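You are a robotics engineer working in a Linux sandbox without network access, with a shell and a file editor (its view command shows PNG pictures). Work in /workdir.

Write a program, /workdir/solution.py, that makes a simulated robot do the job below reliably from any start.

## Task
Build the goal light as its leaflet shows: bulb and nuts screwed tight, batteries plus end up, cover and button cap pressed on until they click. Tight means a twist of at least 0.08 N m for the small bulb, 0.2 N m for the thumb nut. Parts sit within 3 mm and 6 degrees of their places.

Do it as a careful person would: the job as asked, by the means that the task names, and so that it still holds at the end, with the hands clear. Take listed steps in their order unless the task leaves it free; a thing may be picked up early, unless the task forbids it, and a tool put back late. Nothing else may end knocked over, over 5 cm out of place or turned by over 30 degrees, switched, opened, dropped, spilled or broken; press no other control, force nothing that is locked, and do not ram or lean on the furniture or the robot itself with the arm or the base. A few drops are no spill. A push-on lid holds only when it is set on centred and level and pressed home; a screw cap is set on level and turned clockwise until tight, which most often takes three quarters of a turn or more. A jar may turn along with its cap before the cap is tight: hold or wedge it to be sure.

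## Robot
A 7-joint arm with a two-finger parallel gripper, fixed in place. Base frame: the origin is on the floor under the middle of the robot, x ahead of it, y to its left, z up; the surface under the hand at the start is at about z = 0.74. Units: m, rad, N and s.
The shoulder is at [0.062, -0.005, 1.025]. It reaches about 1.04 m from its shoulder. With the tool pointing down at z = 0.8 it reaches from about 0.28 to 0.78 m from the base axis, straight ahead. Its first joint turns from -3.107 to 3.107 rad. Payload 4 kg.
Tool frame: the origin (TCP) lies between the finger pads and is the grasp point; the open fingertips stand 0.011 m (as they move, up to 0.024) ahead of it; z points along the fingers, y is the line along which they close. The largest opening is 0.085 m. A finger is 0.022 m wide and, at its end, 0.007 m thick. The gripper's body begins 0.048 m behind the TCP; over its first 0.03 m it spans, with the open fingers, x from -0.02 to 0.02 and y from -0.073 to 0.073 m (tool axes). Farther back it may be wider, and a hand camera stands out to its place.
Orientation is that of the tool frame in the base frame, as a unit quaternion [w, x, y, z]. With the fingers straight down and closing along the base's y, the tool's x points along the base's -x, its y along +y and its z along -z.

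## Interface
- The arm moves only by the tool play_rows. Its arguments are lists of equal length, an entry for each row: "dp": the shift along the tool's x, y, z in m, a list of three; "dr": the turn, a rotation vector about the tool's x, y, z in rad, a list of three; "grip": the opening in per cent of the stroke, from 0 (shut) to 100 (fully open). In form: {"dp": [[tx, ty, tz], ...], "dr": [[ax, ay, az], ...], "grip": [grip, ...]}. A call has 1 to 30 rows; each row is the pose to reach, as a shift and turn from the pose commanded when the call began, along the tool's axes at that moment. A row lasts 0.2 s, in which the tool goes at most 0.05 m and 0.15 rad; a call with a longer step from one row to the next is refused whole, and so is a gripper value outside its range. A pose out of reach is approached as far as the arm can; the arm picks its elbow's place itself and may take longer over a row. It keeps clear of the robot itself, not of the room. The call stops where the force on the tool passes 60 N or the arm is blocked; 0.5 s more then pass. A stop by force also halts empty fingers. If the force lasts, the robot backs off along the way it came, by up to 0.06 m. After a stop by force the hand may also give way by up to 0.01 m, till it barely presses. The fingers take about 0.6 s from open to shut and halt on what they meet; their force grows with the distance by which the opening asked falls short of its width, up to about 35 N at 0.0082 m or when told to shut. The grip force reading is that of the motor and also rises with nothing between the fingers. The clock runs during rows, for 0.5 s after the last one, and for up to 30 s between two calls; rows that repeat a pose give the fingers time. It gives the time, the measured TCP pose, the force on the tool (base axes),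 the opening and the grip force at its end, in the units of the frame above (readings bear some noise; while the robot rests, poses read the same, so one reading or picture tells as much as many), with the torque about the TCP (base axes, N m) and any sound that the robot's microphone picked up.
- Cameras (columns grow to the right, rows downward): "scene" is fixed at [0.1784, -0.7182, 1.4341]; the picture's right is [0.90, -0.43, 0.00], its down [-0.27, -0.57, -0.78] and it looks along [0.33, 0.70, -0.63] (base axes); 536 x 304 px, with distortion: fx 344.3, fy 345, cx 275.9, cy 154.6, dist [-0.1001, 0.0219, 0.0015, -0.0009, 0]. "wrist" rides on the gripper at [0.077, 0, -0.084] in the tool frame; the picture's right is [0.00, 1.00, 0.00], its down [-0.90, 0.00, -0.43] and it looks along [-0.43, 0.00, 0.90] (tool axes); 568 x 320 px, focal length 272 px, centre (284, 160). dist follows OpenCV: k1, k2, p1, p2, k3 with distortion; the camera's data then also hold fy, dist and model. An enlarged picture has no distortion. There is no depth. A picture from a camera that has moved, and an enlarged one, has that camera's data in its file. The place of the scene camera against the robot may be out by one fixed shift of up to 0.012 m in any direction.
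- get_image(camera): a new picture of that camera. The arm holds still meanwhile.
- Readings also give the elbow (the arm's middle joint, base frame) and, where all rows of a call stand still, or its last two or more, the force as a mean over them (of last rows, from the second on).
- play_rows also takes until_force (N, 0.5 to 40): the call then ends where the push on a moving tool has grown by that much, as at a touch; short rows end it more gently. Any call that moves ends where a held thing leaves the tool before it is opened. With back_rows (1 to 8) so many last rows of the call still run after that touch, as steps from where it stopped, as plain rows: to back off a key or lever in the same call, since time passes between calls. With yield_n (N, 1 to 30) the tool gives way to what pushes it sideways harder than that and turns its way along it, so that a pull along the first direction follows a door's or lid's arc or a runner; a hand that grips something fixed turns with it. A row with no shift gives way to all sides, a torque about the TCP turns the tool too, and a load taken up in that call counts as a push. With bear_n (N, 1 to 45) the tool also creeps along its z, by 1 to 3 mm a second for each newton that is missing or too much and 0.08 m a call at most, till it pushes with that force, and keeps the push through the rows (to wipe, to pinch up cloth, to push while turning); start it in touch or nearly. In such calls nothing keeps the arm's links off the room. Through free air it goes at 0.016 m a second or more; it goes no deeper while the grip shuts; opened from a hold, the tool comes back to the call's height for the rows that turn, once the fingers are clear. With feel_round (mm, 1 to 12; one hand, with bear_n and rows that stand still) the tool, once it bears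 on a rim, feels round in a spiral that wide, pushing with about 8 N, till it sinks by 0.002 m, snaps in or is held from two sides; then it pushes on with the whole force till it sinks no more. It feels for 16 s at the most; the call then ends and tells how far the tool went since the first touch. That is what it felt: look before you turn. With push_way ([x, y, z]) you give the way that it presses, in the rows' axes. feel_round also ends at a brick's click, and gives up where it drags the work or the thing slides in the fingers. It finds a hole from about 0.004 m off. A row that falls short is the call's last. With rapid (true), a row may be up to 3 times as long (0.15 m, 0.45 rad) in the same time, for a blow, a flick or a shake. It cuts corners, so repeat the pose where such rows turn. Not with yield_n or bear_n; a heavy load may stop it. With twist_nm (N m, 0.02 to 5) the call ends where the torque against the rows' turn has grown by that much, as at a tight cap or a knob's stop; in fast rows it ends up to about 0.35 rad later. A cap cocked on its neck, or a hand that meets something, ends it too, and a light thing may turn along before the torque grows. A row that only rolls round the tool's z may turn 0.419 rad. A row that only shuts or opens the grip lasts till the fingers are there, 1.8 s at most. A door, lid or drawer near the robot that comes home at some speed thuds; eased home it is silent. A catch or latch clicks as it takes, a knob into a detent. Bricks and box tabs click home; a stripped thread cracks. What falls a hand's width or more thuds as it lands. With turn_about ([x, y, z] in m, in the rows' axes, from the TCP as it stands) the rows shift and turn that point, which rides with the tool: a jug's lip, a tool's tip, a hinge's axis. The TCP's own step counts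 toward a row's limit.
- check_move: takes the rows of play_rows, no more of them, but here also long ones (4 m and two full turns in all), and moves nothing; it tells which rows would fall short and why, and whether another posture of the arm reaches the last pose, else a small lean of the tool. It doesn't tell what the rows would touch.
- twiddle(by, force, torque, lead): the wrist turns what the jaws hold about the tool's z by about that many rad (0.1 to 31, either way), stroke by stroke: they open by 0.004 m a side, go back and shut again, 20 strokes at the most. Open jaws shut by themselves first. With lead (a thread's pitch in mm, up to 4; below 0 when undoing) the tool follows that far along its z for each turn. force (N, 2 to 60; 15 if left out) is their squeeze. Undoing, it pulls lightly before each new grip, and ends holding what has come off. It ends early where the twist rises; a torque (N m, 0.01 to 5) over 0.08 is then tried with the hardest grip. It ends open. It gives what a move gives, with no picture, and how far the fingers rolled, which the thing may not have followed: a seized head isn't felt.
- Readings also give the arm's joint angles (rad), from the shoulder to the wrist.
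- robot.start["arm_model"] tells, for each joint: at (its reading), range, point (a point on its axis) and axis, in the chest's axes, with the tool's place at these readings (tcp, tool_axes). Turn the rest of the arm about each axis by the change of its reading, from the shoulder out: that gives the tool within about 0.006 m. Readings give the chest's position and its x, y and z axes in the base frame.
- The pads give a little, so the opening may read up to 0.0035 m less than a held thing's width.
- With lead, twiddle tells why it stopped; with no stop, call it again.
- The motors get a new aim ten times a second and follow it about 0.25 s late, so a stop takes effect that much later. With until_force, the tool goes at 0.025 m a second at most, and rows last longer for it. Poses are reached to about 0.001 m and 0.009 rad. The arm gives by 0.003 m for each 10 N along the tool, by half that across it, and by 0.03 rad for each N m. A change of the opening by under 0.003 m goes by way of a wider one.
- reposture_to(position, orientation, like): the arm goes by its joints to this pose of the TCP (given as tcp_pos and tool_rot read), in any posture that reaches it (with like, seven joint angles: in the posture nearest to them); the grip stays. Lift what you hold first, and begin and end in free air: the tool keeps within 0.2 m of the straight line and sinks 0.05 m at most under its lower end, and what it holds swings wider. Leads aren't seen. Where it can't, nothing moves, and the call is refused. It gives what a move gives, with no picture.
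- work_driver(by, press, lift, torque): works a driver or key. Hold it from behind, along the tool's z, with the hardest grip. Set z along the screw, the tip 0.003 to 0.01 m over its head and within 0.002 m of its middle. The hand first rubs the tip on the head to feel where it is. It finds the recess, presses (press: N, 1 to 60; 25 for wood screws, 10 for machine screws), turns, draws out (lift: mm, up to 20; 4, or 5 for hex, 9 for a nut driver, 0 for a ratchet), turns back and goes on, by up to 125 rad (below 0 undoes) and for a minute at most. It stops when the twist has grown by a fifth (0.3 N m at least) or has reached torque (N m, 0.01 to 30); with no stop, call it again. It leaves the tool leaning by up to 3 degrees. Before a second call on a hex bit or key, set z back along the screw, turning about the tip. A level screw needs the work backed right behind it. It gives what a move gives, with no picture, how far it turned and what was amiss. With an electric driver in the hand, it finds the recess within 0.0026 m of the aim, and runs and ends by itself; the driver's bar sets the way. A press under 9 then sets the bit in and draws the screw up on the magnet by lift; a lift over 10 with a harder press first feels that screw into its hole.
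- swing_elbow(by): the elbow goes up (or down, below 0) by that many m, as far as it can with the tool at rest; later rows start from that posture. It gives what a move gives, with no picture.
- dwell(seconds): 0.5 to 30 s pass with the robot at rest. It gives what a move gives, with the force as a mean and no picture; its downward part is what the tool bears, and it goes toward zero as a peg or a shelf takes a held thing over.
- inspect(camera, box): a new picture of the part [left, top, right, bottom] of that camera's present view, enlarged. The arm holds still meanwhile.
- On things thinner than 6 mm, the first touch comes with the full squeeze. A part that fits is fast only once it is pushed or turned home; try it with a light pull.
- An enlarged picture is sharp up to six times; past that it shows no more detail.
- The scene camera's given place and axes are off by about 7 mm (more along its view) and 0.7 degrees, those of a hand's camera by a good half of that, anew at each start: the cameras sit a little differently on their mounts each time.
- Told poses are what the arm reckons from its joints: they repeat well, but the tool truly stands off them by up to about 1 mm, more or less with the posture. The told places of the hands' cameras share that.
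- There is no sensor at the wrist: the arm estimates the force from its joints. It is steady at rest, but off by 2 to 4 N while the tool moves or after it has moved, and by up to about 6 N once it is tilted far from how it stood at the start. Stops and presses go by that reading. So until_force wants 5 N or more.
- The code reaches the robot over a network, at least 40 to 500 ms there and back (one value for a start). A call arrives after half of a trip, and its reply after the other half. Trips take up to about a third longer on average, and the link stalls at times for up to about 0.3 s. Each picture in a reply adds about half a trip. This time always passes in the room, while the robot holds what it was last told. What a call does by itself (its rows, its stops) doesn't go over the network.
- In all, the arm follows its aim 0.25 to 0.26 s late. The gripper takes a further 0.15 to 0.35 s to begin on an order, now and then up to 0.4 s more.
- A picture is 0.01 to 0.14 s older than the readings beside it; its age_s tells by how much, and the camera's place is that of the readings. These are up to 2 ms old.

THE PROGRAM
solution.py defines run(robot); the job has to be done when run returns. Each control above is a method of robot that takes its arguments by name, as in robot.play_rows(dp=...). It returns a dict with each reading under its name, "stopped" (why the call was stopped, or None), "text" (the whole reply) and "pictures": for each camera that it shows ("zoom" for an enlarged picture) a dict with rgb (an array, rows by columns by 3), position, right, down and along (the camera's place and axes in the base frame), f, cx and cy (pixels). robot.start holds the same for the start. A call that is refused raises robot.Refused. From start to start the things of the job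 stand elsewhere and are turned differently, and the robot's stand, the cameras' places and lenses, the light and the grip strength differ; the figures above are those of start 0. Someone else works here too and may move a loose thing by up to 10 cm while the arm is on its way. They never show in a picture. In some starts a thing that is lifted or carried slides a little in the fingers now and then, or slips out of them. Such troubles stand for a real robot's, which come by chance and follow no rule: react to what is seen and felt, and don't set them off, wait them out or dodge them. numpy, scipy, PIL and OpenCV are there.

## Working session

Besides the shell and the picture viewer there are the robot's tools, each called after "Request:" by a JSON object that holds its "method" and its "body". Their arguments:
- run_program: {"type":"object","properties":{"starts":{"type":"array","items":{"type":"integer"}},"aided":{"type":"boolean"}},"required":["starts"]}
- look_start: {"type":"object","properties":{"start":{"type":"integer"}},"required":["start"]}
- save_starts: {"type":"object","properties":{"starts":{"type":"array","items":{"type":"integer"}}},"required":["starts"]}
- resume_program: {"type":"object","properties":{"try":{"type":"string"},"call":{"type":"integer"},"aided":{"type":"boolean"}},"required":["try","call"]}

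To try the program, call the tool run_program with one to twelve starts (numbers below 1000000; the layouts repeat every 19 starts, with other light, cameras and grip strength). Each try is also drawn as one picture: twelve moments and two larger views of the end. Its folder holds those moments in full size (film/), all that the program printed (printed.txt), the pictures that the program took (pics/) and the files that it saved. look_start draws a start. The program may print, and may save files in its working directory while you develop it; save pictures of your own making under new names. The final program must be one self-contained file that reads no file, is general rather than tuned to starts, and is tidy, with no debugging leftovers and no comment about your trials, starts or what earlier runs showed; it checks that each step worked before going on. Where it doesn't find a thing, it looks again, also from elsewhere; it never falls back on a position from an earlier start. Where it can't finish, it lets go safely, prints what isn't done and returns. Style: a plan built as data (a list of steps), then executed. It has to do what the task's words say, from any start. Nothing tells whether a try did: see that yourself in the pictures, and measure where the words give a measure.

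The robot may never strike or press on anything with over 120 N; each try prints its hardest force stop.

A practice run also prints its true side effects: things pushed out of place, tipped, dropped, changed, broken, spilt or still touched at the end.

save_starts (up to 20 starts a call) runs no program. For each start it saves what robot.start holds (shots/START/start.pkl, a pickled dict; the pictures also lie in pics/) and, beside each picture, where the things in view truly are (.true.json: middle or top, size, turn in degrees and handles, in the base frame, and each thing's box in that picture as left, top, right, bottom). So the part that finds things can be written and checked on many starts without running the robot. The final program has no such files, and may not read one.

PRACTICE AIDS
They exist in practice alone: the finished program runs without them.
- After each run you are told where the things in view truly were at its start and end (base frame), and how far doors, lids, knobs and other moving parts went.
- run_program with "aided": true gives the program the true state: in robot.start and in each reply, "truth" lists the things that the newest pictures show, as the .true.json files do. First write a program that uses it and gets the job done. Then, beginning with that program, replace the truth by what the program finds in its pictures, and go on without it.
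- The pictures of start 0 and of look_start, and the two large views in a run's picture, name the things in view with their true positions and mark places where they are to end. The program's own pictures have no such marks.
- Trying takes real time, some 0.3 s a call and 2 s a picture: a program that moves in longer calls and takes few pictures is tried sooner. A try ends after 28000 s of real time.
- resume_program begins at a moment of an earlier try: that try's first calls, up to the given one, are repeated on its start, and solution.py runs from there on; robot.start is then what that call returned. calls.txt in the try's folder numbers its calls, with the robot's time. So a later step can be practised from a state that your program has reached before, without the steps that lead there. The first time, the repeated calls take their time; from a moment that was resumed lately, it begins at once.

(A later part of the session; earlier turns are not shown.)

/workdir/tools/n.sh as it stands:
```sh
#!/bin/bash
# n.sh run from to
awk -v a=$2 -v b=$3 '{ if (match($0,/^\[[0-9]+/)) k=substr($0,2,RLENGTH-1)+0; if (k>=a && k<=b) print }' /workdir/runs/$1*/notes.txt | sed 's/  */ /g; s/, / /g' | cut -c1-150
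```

Request:
{"method": "run_program", "body": {"starts": [48,49,50,51,52,53]}}

```text
start 48: the program ran to its end; ended at 887 s after 364 calls; force stops 0; side effects: none; picture: runs/029_start48/film.png
truly, at the start (base frame, m): lamp reflector middle [0.458, 0.221, 0.768], turned 154.0 degrees; red lens middle [0.695, 0.373, 0.786], turned -67.0 degrees; wire guard middle [0.494, 0.438, 0.798], turned 14.0 degrees; blue battery middle [0.437, 0.084, 0.765], turned -4.0 degrees; blue battery middle [0.681, -0.07, 0.765], turned -95.0 degrees; small bulb middle [0.582, 0.547, 0.764], turned -56.0 degrees; thumb nut middle [0.684, 0.101, 0.747], turned 174.0 degrees; thumb nut middle [0.453, -0.049, 0.747], turned 0.0 degrees; battery cover middle [0.553, -0.19, 0.758], turned -43.0 degrees; yellow button cap middle [0.397, -0.2, 0.749], turned 87.0 degrees; neck spring middle [0.55, -0.385, 0.855], turned to 0.0 degrees (shut 0.0, open 10.0); tiny puck middle [0.535, -0.31, 0.745], turned -90.0 degrees; goal light base middle [0.57, 0.137, 0.769], turned -90.0 degrees; goalie body middle [0.544, -0.385, 0.786], turned -90.0 degrees
truly, at the end (base frame, m): red lens middle [0.568, 0.185, 0.814], turned -105.0 degrees; wire guard middle [0.568, 0.184, 0.826], turned -90.0 degrees; thumb nut middle [0.568, 0.255, 0.779], turned -169.0 degrees; thumb nut middle [0.568, 0.115, 0.779], turned -81.0 degrees; battery cover middle [0.597, 0.043, 0.807], turned -90.0 degrees; yellow button cap middle [0.535, 0.043, 0.781], turned 118.0 degrees; goal light base middle [0.568, 0.137, 0.769], turned -90.0 degrees; bulb rest middle [0.535, 0.335, 0.749], turned -90.0 degrees; goal light leaflet middle [0.863, 0.117, 0.873], turned -90.0 degrees
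truly, parts that move: neck spring turns from 0 (shut) to 10 (open) degrees: 0 at the start, 0 to 0 on the way, 0 at the end
[364] cpu 43 sim 887 calls 365

start 49: the program ran to its end; ended at 1604 s after 401 calls; force stops 0; side effects: none; picture: runs/029_start49/film.png
truly, at the start (base frame, m): lamp reflector middle [0.562, 0.29, 0.768], turned 69.0 degrees; red lens middle [0.621, 0.45, 0.786], turned 152.0 degrees; wire guard middle [0.433, 0.444, 0.798], turned -84.0 degrees; blue battery middle [0.682, -0.186, 0.765], turned 163.0 degrees; blue battery middle [0.707, -0.256, 0.765], turned -78.0 degrees; small bulb middle [0.628, 0.057, 0.764], turned 169.0 degrees; thumb nut middle [0.35, -0.291, 0.747], turned 64.0 degrees; thumb nut middle [0.632, -0.098, 0.747], turned -155.0 degrees; battery cover middle [0.539, -0.183, 0.758], turned 175.0 degrees; yellow button cap middle [0.365, -0.056, 0.749], turned 135.0 degrees; bulb rest middle [0.485, 0.285, 0.749], turned -90.0 degrees; goal light base middle [0.52, 0.087, 0.769], turned -90.0 degrees
truly, at the end (base frame, m): lamp reflector middle [0.519, 0.135, 0.796], turned -95.0 degrees; red lens middle [0.621, 0.45, 0.786], turned 152.0 degrees; wire guard middle [0.433, 0.444, 0.798], turned -84.0 degrees; blue battery middle [0.682, -0.186, 0.765], turned 163.0 degrees; blue battery middle [0.707, -0.256, 0.765], turned -78.0 degrees; small bulb middle [0.519, 0.135, 0.792], turned -127.0 degrees; thumb nut middle [0.35, -0.291, 0.747], turned 64.0 degrees; thumb nut middle [0.632, -0.098, 0.747], turned -155.0 degrees; battery cover middle [0.539, -0.183, 0.758], turned 175.0 degrees; yellow button cap middle [0.365, -0.056, 0.749], turned 135.0 degrees; goal light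 base middle [0.519, 0.088, 0.769], turned -90.0 degrees; goal light leaflet middle [0.811, 0.102, 0.873], turned -81.0 degrees; bulb rest middle [0.485, 0.285, 0.749], turned -90.0 degrees
truly, parts that move: neck spring turns from 0 (shut) to 10 (open) degrees: 0 at the start, 0 to 0 on the way, 0 at the end
[67] While trying to set the reflector: something has been moved.
[119] While trying to set the reflector: the reflector does not sit in its place.
[169] While trying to set the reflector: no reflector is to be seen.
[206] While trying to set the reflector: no reflector is to be seen.
[253] While trying to set the reflector: no reflector is to be seen.
[302] While trying to set the reflector: no reflector is to be seen.
[349] While trying to set the reflector: no reflector is to be seen.
[398] While trying to set the reflector: no reflector is to be seen.
[401] Not done: set the reflector.
[401] Not done: set the lens.
[401] Not done: set the guard.
[401] Not done: screw on the first nut.
[401] Not done: screw on the second nut.
[401] Not done: put in the first battery.
[401] Not done: put in the second battery.
[401] Not done: press on the cover.
[401] Not done: press on the button cap.
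[401] cpu 1369 sim 1604 calls 402

start 50: the program ran to its end; ended at 1609 s after 686 calls; force stops 0; side effects: none; picture: runs/029_start50/film.png
truly, at the start (base frame, m): lamp reflector middle [0.403, 0.26, 0.768], turned 91.0 degrees; red lens middle [0.7, 0.206, 0.786], turned -177.0 degrees; wire guard middle [0.593, 0.587, 0.798], turned -32.0 degrees; blue battery middle [0.432, -0.221, 0.765], turned -11.0 degrees; blue battery middle [0.546, -0.134, 0.765], turned 40.0 degrees; small bulb middle [0.536, 0.464, 0.764], turned 155.0 degrees; thumb nut middle [0.473, 0.188, 0.747], turned 28.0 degrees; thumb nut middle [0.334, -0.064, 0.747], turned -74.0 degrees; battery cover middle [0.618, -0.103, 0.758], turned 82.0 degrees; yellow button cap middle [0.429, 0.072, 0.749], turned -160.0 degrees; goal light base middle [0.57, 0.137, 0.769], turned -90.0 degrees; bulb rest middle [0.535, 0.335, 0.749], turned -90.0 degrees
truly, at the end (base frame, m): red lens middle [0.567, 0.185, 0.814], turned 40.0 degrees; wire guard middle [0.567, 0.185, 0.826], turned -90.0 degrees; thumb nut middle [0.568, 0.256, 0.779], turned -28.0 degrees; thumb nut middle [0.567, 0.116, 0.779], turned -143.0 degrees; battery cover middle [0.597, 0.043, 0.807], turned -90.0 degrees; yellow button cap middle [0.535, 0.044, 0.781], turned -168.0 degrees; goal light base middle [0.567, 0.138, 0.769], turned -90.0 degrees; goal light leaflet middle [0.861, 0.094, 0.873], turned -95.0 degrees; bulb rest middle [0.535, 0.335, 0.749], turned -90.0 degrees
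truly, parts that move: neck spring turns from 0 (shut) to 10 (open) degrees: 0 at the start, 0 to 0 on the way, 0 at the end
[279] While trying to put in the first battery: a move was cut short (stopped in row 9: the held thing left the tool; the commanded pose is now the measured one).
[402] While trying to put in the first battery: a move was cut short (stopped in row 1: the held thing left the tool; the commanded pose is now the measured one).
[466] While trying to put in the second battery: a move was cut short (stopped in row 12: the held thing left the tool; the commanded pose is now the measured one).
[565] While trying to press on the cover: a move was cut short (stopped in row 1: the held thing left the tool; the commanded pose is now the measured one).
[603] While trying to press on the cover: a move was cut short (stopped in row 11: the held thing left the tool; the commanded pose is now the measured one).
[686] cpu 407 sim 1609 calls 687

start 51: the program ran to its end; ended at 873 s after 369 calls; force stops 0; side effects: none; picture: runs/029_start51/film.png
truly, at the start (base frame, m): lamp reflector middle [0.345, 0.228, 0.768], turned 10.0 degrees; red lens middle [0.758, 0.533, 0.786], turned -158.0 degrees; wire guard middle [0.481, 0.536, 0.798], turned 157.0 degrees; blue battery middle [0.73, -0.111, 0.765], turned 13.0 degrees; blue battery middle [0.724, 0.101, 0.765], turned -42.0 degrees; small bulb middle [0.75, 0.295, 0.764], turned -18.0 degrees; thumb nut middle [0.504, 0.125, 0.747], turned -129.0 degrees; thumb nut middle [0.523, -0.004, 0.747], turned -175.0 degrees; battery cover middle [0.66, -0.283, 0.758], turned -114.0 degrees; yellow button cap middle [0.578, -0.161, 0.749], turned 44.0 degrees; bulb rest middle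 [0.585, 0.335, 0.749], turned -90.0 degrees
truly, at the end (base frame, m): red lens middle [0.618, 0.185, 0.814], turned 157.0 degrees; wire guard middle [0.618, 0.185, 0.826], turned 90.0 degrees; thumb nut middle [0.618, 0.255, 0.779], turned -28.0 degrees; thumb nut middle [0.618, 0.115, 0.779], turned 99.0 degrees; battery cover middle [0.647, 0.043, 0.807], turned 90.0 degrees; yellow button cap middle [0.585, 0.043, 0.781], turned 59.0 degrees; goal light base middle [0.618, 0.138, 0.769], turned -90.0 degrees; bulb rest middle [0.585, 0.335, 0.749], turned -90.0 degrees
truly, parts that move: neck spring turns from 0 (shut) to 10 (open) degrees: 0 at the start, 0 to 0 on the way, 0 at the end
[369] cpu 50 sim 873 calls 370

start 52: the program ran to its end; ended at 1546 s after 450 calls; force stops 0; side effects: none; picture: runs/029_start52/film.png
truly, at the start (base frame, m): lamp reflector middle [0.498, 0.191, 0.768], turned 139.0 degrees; red lens middle [0.777, 0.363, 0.786], turned 90.0 degrees; wire guard middle [0.747, 0.489, 0.798], turned -3.0 degrees; blue battery middle [0.714, -0.161, 0.765], turned 64.0 degrees; blue battery middle [0.536, -0.163, 0.765], turned 162.0 degrees; small bulb middle [0.732, 0.152, 0.764], turned 12.0 degrees; thumb nut middle [0.697, -0.297, 0.747], turned 149.0 degrees; thumb nut middle [0.448, 0.097, 0.747], turned 121.0 degrees; battery cover middle [0.401, -0.199, 0.758], turned 159.0 degrees; yellow button cap middle [0.724, -0.033, 0.749], turned 146.0 degrees; bulb rest middle [0.585, 0.235, 0.749], turned -90.0 degrees; goal light base middle [0.62, 0.037, 0.769], turned -90.0 degrees
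truly, at the end (base frame, m): lamp reflector middle [0.619, 0.085, 0.796], turned -81.0 degrees; red lens middle [0.777, 0.363, 0.786], turned 90.0 degrees; wire guard middle [0.747, 0.489, 0.798], turned -3.0 degrees; blue battery middle [0.714, -0.161, 0.765], turned 64.0 degrees; blue battery middle [0.536, -0.163, 0.765], turned 162.0 degrees; small bulb middle [0.619, 0.085, 0.792], turned 105.0 degrees; thumb nut middle [0.697, -0.297, 0.747], turned 149.0 degrees; thumb nut middle [0.448, 0.097, 0.747], turned 121.0 degrees; battery cover middle [0.401, -0.199, 0.758], turned 159.0 degrees; yellow button cap middle [0.724, -0.033, 0.749], turned 146.0 degrees; goal light base middle [0.62, 0.038, 0.769], turned -90.0 degrees; bulb rest middle [0.585, 0.235, 0.749], turned -90.0 degrees; goal light leaflet middle [0.888, -0.014, 0.873], turned -88.0 degrees
truly, parts that move: neck spring turns from 0 (shut) to 10 (open) degrees: 0 at the start, 0 to 0 on the way, 0 at the end
[33] While trying to screw in the bulb: no bulb is where one was expected.
[155] While trying to set the reflector: the reflector does not sit in its place.
[191] While trying to set the reflector: no reflector is to be seen.
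[237] While trying to set the reflector: no reflector is to be seen.
[287] While trying to set the reflector: no reflector is to be seen.
[325] While trying to set the reflector: no reflector is to be seen.
[371] While trying to set the reflector: no reflector is to be seen.
[410] While trying to set the reflector: no reflector is to be seen.
[447] While trying to set the reflector: no reflector is to be seen.
[450] Not done: set the reflector.
[450] Not done: set the lens.
[450] Not done: set the guard.
[450] Not done: screw on the first nut.
[450] Not done: screw on the second nut.
[450] Not done: put in the first battery.
[450] Not done: put in the second battery.
[450] Not done: press on the cover.
[450] Not done: press on the button cap.
[450] cpu 1201 sim 1546 calls 451

start 53: the program ran to its end; ended at 885 s after 377 calls; force stops 0; side effects: none; picture: runs/029_start53/film.png
truly, at the start (base frame, m): lamp reflector middle [0.737, 0.191, 0.768], turned -1.0 degrees; red lens middle [0.402, 0.207, 0.786], turned 110.0 degrees; wire guard middle [0.675, 0.328, 0.798], turned 28.0 degrees; blue battery middle [0.703, -0.283, 0.765], turned 169.0 degrees; blue battery middle [0.734, -0.115, 0.765], turned 135.0 degrees; small bulb middle [0.729, -0.011, 0.764], turned -124.0 degrees; thumb nut middle [0.705, -0.231, 0.747], turned -155.0 degrees; thumb nut middle [0.61, -0.318, 0.747], turned -110.0 degrees; battery cover middle [0.524, -0.221, 0.758], turned 126.0 degrees; yellow button cap middle [0.758, -0.362, 0.749], turned -138.0 degrees; goal light base middle [0.62, -0.013, 0.769], turned -90.0 degrees; bulb rest middle [0.585, 0.185, 0.749], turned -90.0 degrees
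truly, at the end (base frame, m): red lens middle [0.619, 0.034, 0.814], turned 80.0 degrees; wire guard middle [0.619, 0.034, 0.826], turned -90.0 degrees; thumb nut middle [0.618, 0.105, 0.779], turned 30.0 degrees; thumb nut middle [0.618, -0.035, 0.779], turned -158.0 degrees; battery cover middle [0.649, -0.107, 0.807], turned 90.0 degrees; yellow button cap middle [0.587, -0.108, 0.781], turned -100.0 degrees; goal light base middle [0.618, -0.013, 0.769], turned -90.0 degrees; bulb rest middle [0.585, 0.185, 0.749], turned -90.0 degrees
[377] cpu 45 sim 885 calls 378
```

```bash
cd /workdir; tools/n.sh 029_start49 60 206 | grep -v "elbow\|!!!!" | cut -c1-170; echo; tools/n.sh 029_start52 115 195 | grep -v "elbow\|!!!!"| cut -c1-170
```

```text
[61 176s] twiddle 0.14 the twist []
[63 177s] base 0.81 [-1.0 0.6] 0.86
[63 177s] seat 0.62 [0.1 -0.0 0.6 0.3 -0.1 0.0] | 0.63 [-0.0 -0.1 0.9 0.1 -0.3 0.0] 0.8500000238418579
[63 177s] == set the reflector
[63 177s] take reflector slant 0.0 tilt 0.0 roll 2.25 w 47 open 65 back 0.0 room 17.62 leaves 0 direct
[66 183s] confirm reflector [561.71 290.23] 0.8 0.37
While trying to set the reflector: something has been moved.
[67 183s] == set the reflector
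[82 211s] found rest:1.52 n cap:1.48 cover:1.42 b nut:1.35 b nut:1.33 ttery:1.22 ttery:1.16 guard:1.12 lens:1.44? ector:1.24?
[92 262s] identify reflector [562.23 289.8 768.0] 1.38/s0.00/z0 1.11/s0.00/z0 0.88/s3.14/z0 0.80/s3.14/z0 | 1.38/s0.00/z0 1.38/s0.00/z0 1.38/s0.00/z0 
[92 262s] take reflector slant 0.0 tilt 0.0 roll 2.25 w 47 open 65 back 0.0 room 17.56 leaves 0 direct
[95 296s] confirm reflector [562.21 290.09] 0.79 0.46
[98 299s] confirm reflector [562.14 290.03] 0.78 0.27
[101 305s] closed 46.7 [-0.24 0.17 0.0]
[102 305s] load 0.7 [-0.2 0.0 -0.0 0.4 0.0] | 0.72 [0.0 -0.0 -0.3 0.5 0.0] 46.7 
[105 314s] base 0.67 [-0.06 0.24] 6.15
[105 314s] load 0.55 [0.0 0.1 0.0 -0.1 -0.0] | 0.62 [-1.4 -0.0 1.4 -0.3 -0.0] 46.7 
[111 322s] base 0.67 [0.1 0.04] 7.13
[111 322s] load 0.67 [0.1 -0.0 -0.1 0.0 -0.0] | 0.56 [-1.4 -0.1 4.9 3.8 0.0] 46.7 
[116 332s] down 28.47 [-0.04 -0.55] []
[119 335s] base 0.66 [-0.31 -0.07] 6.04
[119 335s] seat 0.75 [0.4 -0.0 0.7 0.8 0.2 -9.9] | 0.75 [0.4 0.0 0.8 0.7 0.2 -9.9] 0.550000011920929
While trying to set the reflector: the reflector does not sit in its place.
[119 335s] == set the reflector
[135 359s] found n cap:1.50 rest:1.47 cover:1.42 b nut:1.33 b nut:1.32 ttery:1.20 ttery:1.17 guard:1.14 lens:1.42? ector:0.79?L2.1
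[138 395s] base 0.69 [-0.2 0.33] 7.67
[138 395s] seat 0.74 [0.5 -0.0 0.2 0.6 -0.1 -9.9] | 0.75 [0.5 -0.0 0.2 0.7 -0.1 -9.9] 0.5400000214576721
[149 423s] identify reflector [667.32 -615.58 763.5] 0.67/s1.57/z0 0.66/s1.57/z0 0.59/s0.00/z0 0.57/s0.00/z0 | 0.74/s1.54/z0 0.73/s1.53/z1 0.73/s1.53/
[159 476s] identify reflector [429.7 495.71 763.5] 0.74/s1.57/z0 0.72/s3.14/z0 0.72/s3.14/z0 0.70/s0.00/z0 | 0.74/s0.24/z0 0.66/s1.85/z0 0.76/s2.87/z0
[169 530s] identify reflector [518.7 134.91 796.0] 0.96/s3.14/z28 0.83/s1.57/z28 0.82/s1.57/z28 0.82/s3.14/z28 | 0.37/s0.00/z28 0.96/s3.14/z28 -0.14/s
While trying to set the reflector: no reflector is to be seen.
[169 530s] == set the reflector
[183 584s] found rest:1.48 n cap:1.47 cover:1.41 b nut:1.34 b nut:1.32 ttery:1.20 ttery:1.17 guard:1.11 lens:1.41?
[186 619s] base 0.71 [-0.26 0.21] 5.69
[186 619s] seat 0.77 [0.5 0.2 0.3 0.8 0.1 -10.0] | 0.77 [0.5 0.2 0.3 0.8 0.1 -10.0] 0.38999998569488525
[196 641s] identify reflector [527.56 137.47 791.5] 0.69/s1.57/z28 0.68/s1.57/z28 0.22/s0.00/z28 -0.12/s0.00/z28 | 0.22/s0.00/z28 0.73/s1.57/z37 -0.22
[206 694s] identify reflector [435.84 388.37 769.26] 0.74/s3.14/z0 0.73/s1.57/z0 0.73/s3.14/z0 0.71/s0.00/z0 | 0.64/s0.16/z0 0.73/s3.13/z11 0.82/s1.45
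[206 694s] identify reflector [928.48 128.72 768.0] 0.13/s0.00/z0 0.13/s0.00/z0 0.13/s1.57/z0 0.13/s1.57/z0 | 0.13/s2.06/z0 0.13/s0.00/z0 0.13/s0.00/z
While trying to set the reflector: no reflector is to be seen.
[206 694s] == set the reflector

[115 245s] twiddle 0.11 []
[117 266s] twiddle 0.11 the twist []
[119 280s] twiddle 0.14 the twist []
[121 282s] base 0.82 [-0.42 0.25] -3.62
[121 282s] seat 0.65 [0.0 -0.1 0.7 0.3 0.2 0.0] | 0.65 [0.0 -0.1 0.6 0.3 0.3 0.0] 0.8700000047683716
[121 282s] == set the reflector
[121 282s] take reflector slant 0.0 tilt 0.0 roll -2.69 w 47 open 65 back 0.0 room 19.33 leaves 0 direct
[124 290s] confirm reflector [497.11 191.11] 0.79 1.53
[127 292s] confirm reflector [497.48 190.92] 0.74 1.88
[130 297s] closed 46.8 [-0.18 -0.12 -0.5]
[131 297s] load 0.59 [-0.0 0.1 -0.0 0.4 -0.0] | 0.6 [0.1 0.1 -0.2 0.5 0.0] 46.8 
[134 304s] base 0.72 [-0.62 -0.01] 3.93
[134 304s] load 0.46 [0.1 -0.1 -2.0 0.1 -0.0] | 0.47 [-1.5 -0.2 4.3 7.5 -0.1] 46.4 
[140 311s] base 0.69 [0.22 -0.07] 4.81
[140 311s] load 0.52 [-0.2 -0.1 0.9 -0.4 -0.0] | 0.59 [-3.0 -0.1 11.4 9.2 0.0] 46.4 
[146 320s] down 29.81 [0.06 0.18] []
[147 322s] down 29.72 [0.2 0.23] []
[149 323s] base 0.68 [0.01 -0.17] 4.84
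[149 323s] load 0.49 [-0.2 -0.0 -0.1 -0.5 0.0] | 0.63 [-0.9 -0.0 4.7 4.5 0.0] 46.4 SWUNG
[152 329s] down 26.51 [-0.47 0.32] []
[155 331s] base 0.69 [-0.36 0.54] 3.63
[155 331s] seat 0.77 [0.6 0.5 0.4 0.7 -0.1 14.8] | 0.78 [0.6 0.6 0.5 0.7 -0.1 14.8] 0.6700000166893005
While trying to set the reflector: the reflector does not sit in its place.
[155 331s] == set the reflector
[169 350s] found n cap:1.51 rest:1.50 lens:1.42 cover:1.39 b nut:1.35 b nut:1.32 ttery:1.24 ttery:1.23 guard:1.14 ector:0.81?
[172 376s] base 0.71 [0.15 0.59] 6.28
[172 376s] seat 0.76 [0.6 0.5 0.4 0.7 -0.2 14.7] | 0.76 [0.6 0.5 0.5 0.7 -0.2 14.7] 0.6700000166893005
[181 396s] identify reflector [954.67 -206.29 753.22] 0.79/s2.06/z0 0.76/s1.57/z0 0.74/s2.06/z0 0.74/s1.57/z0 | 0.70/s0.17/z4 0.70/s2.16/z0 0.75/s1.52
[191 447s] identify reflector [625.51 78.88 791.5] 0.78/s1.57/z28 0.39/s0.00/z28 0.06/s0.00/z28 -0.07/s3.14/z0 | 0.39/s0.00/z28 -0.09/s1.36/z0 0.39/s0
[191 447s] identify reflector [898.39 -643.01 768.0] -0.07/s0.00/z0 -0.07/s0.00/z0 -0.07/s1.57/z0 -0.07/s1.57/z0 | -0.07/s3.14/z0 -0.07/s0.00/z0 -0.07
While trying to set the reflector: no reflector is to be seen.
[191 447s] == set the reflector
```

```bash
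cd /workdir && for r in 48 50 51 53; do echo $r; awk '/== set the reflector/{f=1} /== set the lens/{f=0} f' runs/029_start$r/notes.txt | grep -v "elbow\|base" | sed 's/  */ /g; s/, / /g' | cut -c1-140; done
```

```text
48
[75 194s] == set the reflector
[75 194s] take reflector slant 0.0 tilt 0.0 roll -2.42 w 47 open 56 back 0.0 room 9.05 leaves 0 direct
[78 203s] confirm reflector [457.87 220.78] 0.8 3.09
[81 205s] confirm reflector [457.88 220.93] 0.76 0.24
[84 211s] closed 46.7 [-0.08 0.37 0.5]
[85 211s] load 0.55 [0.5 0.1 -0.1 0.4 0.0] | 0.55 [-0.9 0.3 5.1 4.8 -0.0] 46.7 
[88 219s] load 0.47 [0.1 -0.1 -1.2 0.1 -0.0] | 0.56 [-1.1 -0.1 1.2 0.0 0.0] 46.7 
[91 223s] load 0.61 [0.1 0.0 1.2 0.1 -0.0] | 0.52 [-1.3 0.2 10.3 13.0 0.0] 46.7 
[97 233s] down 27.95 [0.73 0.01] []
[100 236s] seat 0.77 [-0.2 0.9 0.2 0.8 0.3 0.9] | 0.78 [-0.2 1.0 0.4 0.8 0.3 0.9] 0.6000000238418579
50
[60 163s] == set the reflector
[60 163s] take reflector slant 0.0 tilt 0.0 roll 2.5 w 47 open 65 back 0.0 room 40.0 leaves 0 direct
[63 169s] confirm reflector [403.64 260.5] 0.76 0.77
[66 172s] confirm reflector [403.42 260.22] 0.75 0.46
[69 177s] closed 46.8 [0.08 0.08 -0.4]
[70 177s] load 0.65 [0.0 -0.0 -0.1 0.1 0.0] | 0.67 [-0.9 -0.1 1.0 -2.8 0.0] 46.8 
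[73 186s] load 0.47 [-0.1 0.0 -0.0 0.0 0.0] | 0.57 [-1.1 -0.0 1.2 0.0 0.0] 46.8 
[79 193s] load 0.52 [0.0 -0.0 0.0 -0.0 0.0] | 0.63 [1.1 0.0 -1.1 0.2 0.0] 46.8 
[85 202s] down 28.06 [0.44 -0.61] []
[88 205s] seat 0.75 [0.5 1.0 0.4 0.8 -0.0 -0.2] | 0.76 [0.5 1.1 0.6 0.9 -0.0 -0.2] 0.7200000286102295
51
[78 188s] == set the reflector
[78 188s] take reflector slant 0.0 tilt 0.0 roll 1.12 w 47 open 65 back 0.0 room 40.0 leaves 0 direct
[81 193s] confirm reflector [345.0 227.83] 0.75 1.25
[84 195s] confirm reflector [345.26 227.63] 0.72 0.44
[87 200s] closed 46.8 [0.14 0.37 0.4]
[88 200s] load 0.62 [-0.2 -0.1 0.0 0.2 0.0] | 0.58 [-0.4 -0.1 0.7 0.7 0.0] 46.8 
[91 207s] load 0.53 [0.0 0.1 -0.3 0.1 -0.0] | 0.53 [-0.5 0.1 0.8 0.4 -0.0] 46.8 
[97 214s] load 0.59 [-0.1 0.0 0.4 -0.1 -0.0] | 0.52 [0.7 0.1 1.0 1.7 0.0] 46.8 
[103 224s] down 27.99 [0.35 -0.11] []
[106 227s] seat 0.78 [0.1 1.8 0.4 0.9 0.2 -0.8] | 0.79 [0.1 1.9 0.7 0.9 0.2 -0.8] 0.6399999856948853
53
[66 174s] == set the reflector
[66 174s] take reflector slant 0.0 tilt 0.0 roll 1.28 w 47 open 65 back 0.0 room 37.24 leaves 0 direct
[69 178s] confirm reflector [736.3 191.77] 0.78 1.45
[72 181s] confirm reflector [735.87 191.32] 0.74 0.7
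[75 187s] closed 46.7 [-0.17 0.08 -0.3]
[76 187s] load 0.59 [0.1 -0.4 0.1 0.3 -0.0] | 0.64 [-0.4 -0.2 0.8 0.4 0.0] 46.7 
[79 194s] load 0.53 [-0.2 0.1 0.1 -0.1 -0.0] | 0.6 [-0.8 0.2 1.1 0.1 0.0] 46.7 
[84 200s] load 0.58 [-0.1 0.1 0.1 0.0 -0.0] | 0.63 [-0.5 0.1 0.7 0.1 -0.0] 46.7 
[87 207s] down 27.83 [0.21 0.21] []
[90 210s] seat 0.79 [0.3 1.5 0.6 0.7 -0.0 -0.5] | 0.8 [0.3 1.6 0.8 0.7 -0.0 -0.5] 0.6399999856948853
```

```bash
cd /workdir; wc -l src/*; cat src/b_parts.py
```

```text
  220 src/a_geometry.py
  183 src/b_parts.py
  209 src/c_arm.py
  210 src/d_vision.py
  316 src/e_bench.py
  175 src/f_grasps.py
  407 src/g_builder.py
   45 src/h_plan.py
 1765 total
# ---------------------------------------------------------------- the kit
# A part's origin is the middle of its underside; the base's lies on the table under the socket.

STUDS = ((0, 70), (0, -70))
CELLS = ((30, -125.5), (30, -158.5))
HOLDER = (30, -142)
BUTTON = (-32, -142)
PLATE = 28.0
PINCH = 8.0    # how far behind the fingertips the middle of a grip lies

BASE_SHAPE = Shape(
    [Block(-60, 60, -185, 90, 0, PLATE - 2.5), Block(-58, 58, -183, 88, 0, PLATE),
     Block(10.25, 49.75, -176.75, -107.25, PLATE, 58),
     Lathe((15.5, PLATE), (15.5, 44)), Lathe((32.6, PLATE), (32.6, 35), bore=29.8),
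     Lathe((12, PLATE), (12, 32), at=BUTTON), Lathe((5, 32), (5, 40.5), at=BUTTON),
     *[Lathe((3, PLATE), (3, 38.5), (2, 39.5), at=at) for at in STUDS]],
    rectangle(-60, 60, -185, 90, PLATE - 2.5, 7), rectangle(10.25, 49.75, -176.75, -107.25, 58),
    arc(15.5, 44), arc(12, 32, BUTTON), *[arc(14.3, 58, at) for at in CELLS],
    filling=[line((x, -185, PLATE), (x, 90, PLATE), 7) for x in np.linspace(-58, 58, 18)])

BULB_SHAPE = Shape([Lathe((6.7, 0), (6.7, 10.5), (14, 27.7), (14, 39.8), (9, 47.7))],
                   arc(9, 47.7), under=[arc(6.7, 0), arc(6.7, 10.5)])

REFLECTOR_SHAPE = Shape(
    [Lathe((23.5, 0), (23.5, 12), bore=15.9), Lathe((23.5, 12), (23.5, 56), bore=21.4, half=True)],
    arc(15.9, 12), arc(23.5, 12), arc(23.5, 56, stop=pi), arc(21.4, 56, stop=pi),
    *[line((x, 0, 12), (x, 0, 56)) for x in (-23.5, -21.4, 21.4, 23.5)],
    *[line((21.6 * s, 0, 56), (23.3 * s, 0, 56), 0.28) for s in (-1, 1)],
    under=[arc(15.9, 0), arc(23.5, 0)])

LENS_SHAPE = Shape(
    [Lathe((29, 0), *[(29 * np.cos(a), 69 + 23.4 * np.sin(a)) for a in np.linspace(0, 1.45, 8)])],
    arc(29, 0))

CAGE_RIB = ((38, 3.5), (38, 71), (32, 87), (21.5, 98), (10, 102))
GUARD_SHAPE = Shape(
    [Lathe((42, 0), (42, 3.5), bore=33.6), Lathe((12, 96), (12, 115), (10, 117)),
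     *[Lathe((11, 0), (11, 3.5), at=(x, 0)) for x in (-70, 70)],
     Block(-70, -38, -8, 8, 0, 3.5), Block(38, 70, -8, 8, 0, 3.5),
     Wires(1.5, [polar(38, k * pi / 9, 45) for k in range(19)],
           *[[polar(r, k * pi / 6, z) for r, z in CAGE_RIB] for k in range(1, 12, 2)])],
    arc(33.6, 3.5), *[arc(3.4, 3.5, (x, 0)) for x in (-70, 70)],
    *[line((42 * s, y, 3.5), (62 * s, y, 3.5)) for s in (-1, 1) for y in (-8, 8)],
    under=[arc(33.6, 0)])

NUT_SHAPE = Shape([Lathe((8, 0), (8, 4.2), (12.65, 4.2), (12.65, 14.6), (12.25, 15))],
                  arc(3.2, 15), arc(12.45, 14.8), under=[arc(4.2, 0), arc(8, 0), arc(12.5, 4.2)])

BATTERY_SHAPE = Shape([Lathe((13.1, 1), (13.1, 47), (12.7, 48)), Lathe((3.4, 48), (3.4, 50))],
                      arc(12.9, 47.5), arc(13.1, 34.1), under=[arc(13.1, 1)])

COVER_BLOCK = Block(-38.45, 38.45, -23.25, 23.25, 0, 37)
COVER_SHAPE = Shape([COVER_BLOCK], COVER_BLOCK.edges(), under=[rectangle(-35.4, 35.4, -20.2, 20.2, 0)])

CAP_SHAPE = Shape([Lathe((20, 1), (20, 10.1), (18, 15.7), (11, 17.5), (2, 18.5))],
                  arc(18, 15.7), arc(20, 10.1), under=[arc(20, 1), arc(5, 1)])

REST_SHAPE = Shape([Block(-25, 25, -25, 25, 0, 18)], rectangle(-25, 25, -25, 25, 18), arc(7.5, 18))


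@dataclass(frozen=True)
class Grip:
    width: float             # between the fingers
    tips: float              # height of the fingertips above the part's underside
    yaw: float = 0.0         # of the hand against the part
    squeeze: float = 12.0    # how far the fingers are told to close past the width
    slack: float = 5.0       # how much less deep the fingers may take it
    lengthwise: bool = False


def end_grips(length, squeeze=12.0):
    """The two grips that close on a round part's ends."""
    return tuple(Grip(length, length / 2 - PINCH, yaw, squeeze, lengthwise=True) for yaw in (0, pi))


@dataclass(frozen=True, eq=False)
class Kind:
    name: str
    shape: Shape
    colour: str
    painted: tuple           # (radius, height) of rings on its surface that have this colour
    cues: tuple = ()         # (colour, height, inner radius, outer radius, weight) seen from above
    grips: tuple = ()        # the first suits its seat; any other serves to carry it
    falls: tuple = ()        # (slant, spin about its own axis) of the ways it lies once toppled
    leeway: float = 0.25     # how far from a way of resting it may be let go
    twist: float = 0.0       # how far it can be seen to twist while it is held
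    count: int = 1
    period: float = 0.0      # the turn after which it looks the same; 0 for a round thing


UPRIGHT, ON_SIDE, UPSIDE_DOWN = (0, 0), (pi / 2, 0), (pi, 0)

BASE = Kind("base", BASE_SHAPE, "purple", ((50, PLATE),), period=2 * pi)
BULB = Kind("bulb", BULB_SHAPE, "pale", ((6, 48), (11.5, 44), (14, 34)), leeway=0.1,
            cues=(("pale", 38, 0, 11, 1), ("foreign", 38, 24, 30, -1)),
            grips=(Grip(28, 22, squeeze=6), *end_grips(47.7, squeeze=6)),
            falls=((1.31, 0), ON_SIDE, UPSIDE_DOWN))
REFLECTOR = Kind("reflector", REFLECTOR_SHAPE, "pale", ((18.5, 12), (23.5, 6)), period=2 * pi, leeway=0.45,
                 cues=(("pale", 12, 16, 23, 1), ("pale", 56, 20, 25, 0.6), ("foreign", 12, 40, 48, -1.4)),
                 grips=(Grip(47, 10, 1.5 * pi), *[Grip(47, 2, k * pi / 8) for k in range(16)],
                        Grip(47, 22), Grip(47, 22, pi)),
                 falls=((pi / 2, -pi / 2), (2.06, pi / 2), UPSIDE_DOWN))
LENS = Kind("lens", LENS_SHAPE, "red", ((29, 25), (29, 55), (20, 86)),
            cues=(("red", 60, 0, 24, 1), ("red", 60, 55, 65, -1)),
            grips=(Grip(58, 32),), falls=(ON_SIDE,))
GUARD = Kind("guard", GUARD_SHAPE, "pale", ((38, 3.5), (12, 106)), period=pi, leeway=0.4, twist=0.3,
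             cues=(("pale", 3, 35, 41, 1.3), ("foreign", 3, 50, 58, -1)),
             grips=tuple(Grip(24, 103, pi / 2 + k * pi / 8) for k in range(8)),
             falls=((1.65, 1.21), (1.65, 1.93), (1.77, 1.05), (1.77, 2.09), (2.12, 0)))
NUT = Kind("thumb nut", NUT_SHAPE, "yellow", ((8, 15), (12.7, 9), (6, 0)), count=2,
           cues=(("yellow", 14, 4, 11, 0.5), ("foreign", 14, 4, 11, 0.5), ("foreign", 14, 17, 22, -1)),
           grips=(Grip(25.3, 3), *end_grips(15)), falls=(ON_SIDE, UPSIDE_DOWN))
BATTERY = Kind("battery", BATTERY_SHAPE, "blue", ((13.1, 8), (13.1, 20), (13.1, 31.5)), count=2,
               cues=(("grey", 48, 0, 10, 1), ("foreign", 48, 26, 32, -1)),
               grips=(Grip(26.2, 33), Grip(26.2, 17), *end_grips(50)), falls=(ON_SIDE, UPSIDE_DOWN))
COVER = Kind("battery cover", COVER_SHAPE, "black", ((10, 37), (20, 37), (23.2, 18)), period=pi,
             cues=(("black", 37, 0, 22, 1), ("black", 37, 50, 58, -1)),
             grips=(Grip(46.5, 14, slack=15), Grip(76.9, 14, pi / 2, slack=15)),
             falls=(ON_SIDE, (pi / 2, pi / 2), UPSIDE_DOWN))
CAP = Kind("button cap", CAP_SHAPE, "yellow", ((14, 17), (20, 6), (14, 1)),
           cues=(("yellow", 15, 0, 17, 0.6), ("foreign", 15, 0, 17, 0.4), ("foreign", 15, 26, 32, -1)),
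           grips=(Grip(40, 4), *end_grips(18)), falls=(ON_SIDE, UPSIDE_DOWN))
REST = Kind("bulb rest", REST_SHAPE, "bright", ((17, 18),), period=pi / 2,
            cues=(("bright", 18, 11, 23, 1), ("grey", 18, 11, 23, -1), ("bright", 18, 38, 44, -1)))
LOOSE_KINDS = (REST, LENS, COVER, CAP, GUARD, REFLECTOR, NUT, BATTERY, BULB)


@dataclass(eq=False)
class Thing:
    kind: Kind
    pose: np.ndarray
    parts: tuple = ()        # things fitted to it, in its frame
    merit: float = 0.0       # how well the pictures bore it out when it was found
    sure: bool = False       # whether it is beyond doubt what it is and which way up

    @property
    def shape(self):
        return self.kind.shape

    @property
    def middle(self):
        return apply(self.pose, self.shape.middle)

    @property
    def corners(self):
        return apply(self.pose, self.shape.corners)

    @property
    def hull(self):
        return apply(self.pose, np.vstack([self.shape.hull, *[part.hull for part in self.parts]]))

    @property
    def floor(self):
        return self.hull[:, 2].min()

    def edges(self, eye):
        local = apply(inv(self.pose), eye)
        edges = np.vstack([body.edges(local) for body in (self.shape, *self.parts)])
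        return np.hstack([apply(self.pose, edges[:, :3]), edges[:, 3:] @ self.pose[:3, :3].T])

    def holds(self, points):
        local = apply(inv(self.pose), points)
        return np.any([body.holds(local) for body in (self.shape, *self.parts)], 0)

    def distance(self, points):
        return self.shape.box.distance(apply(inv(self.pose), points))

    def overlaps(self, other):
        return other.holds(0.85 * self.hull + 0.15 * self.middle).mean() > 0.03

    def at(self, frame):
        return replace(self, pose=frame)

    def carried(self, frame):
        return self.at(frame @ self.pose)


def apart(thing, other):
    return norm((thing.middle - other.middle)[:2])


def moved(thing, before):
    return norm(thing.corners - before.corners, axis=1).max()
```

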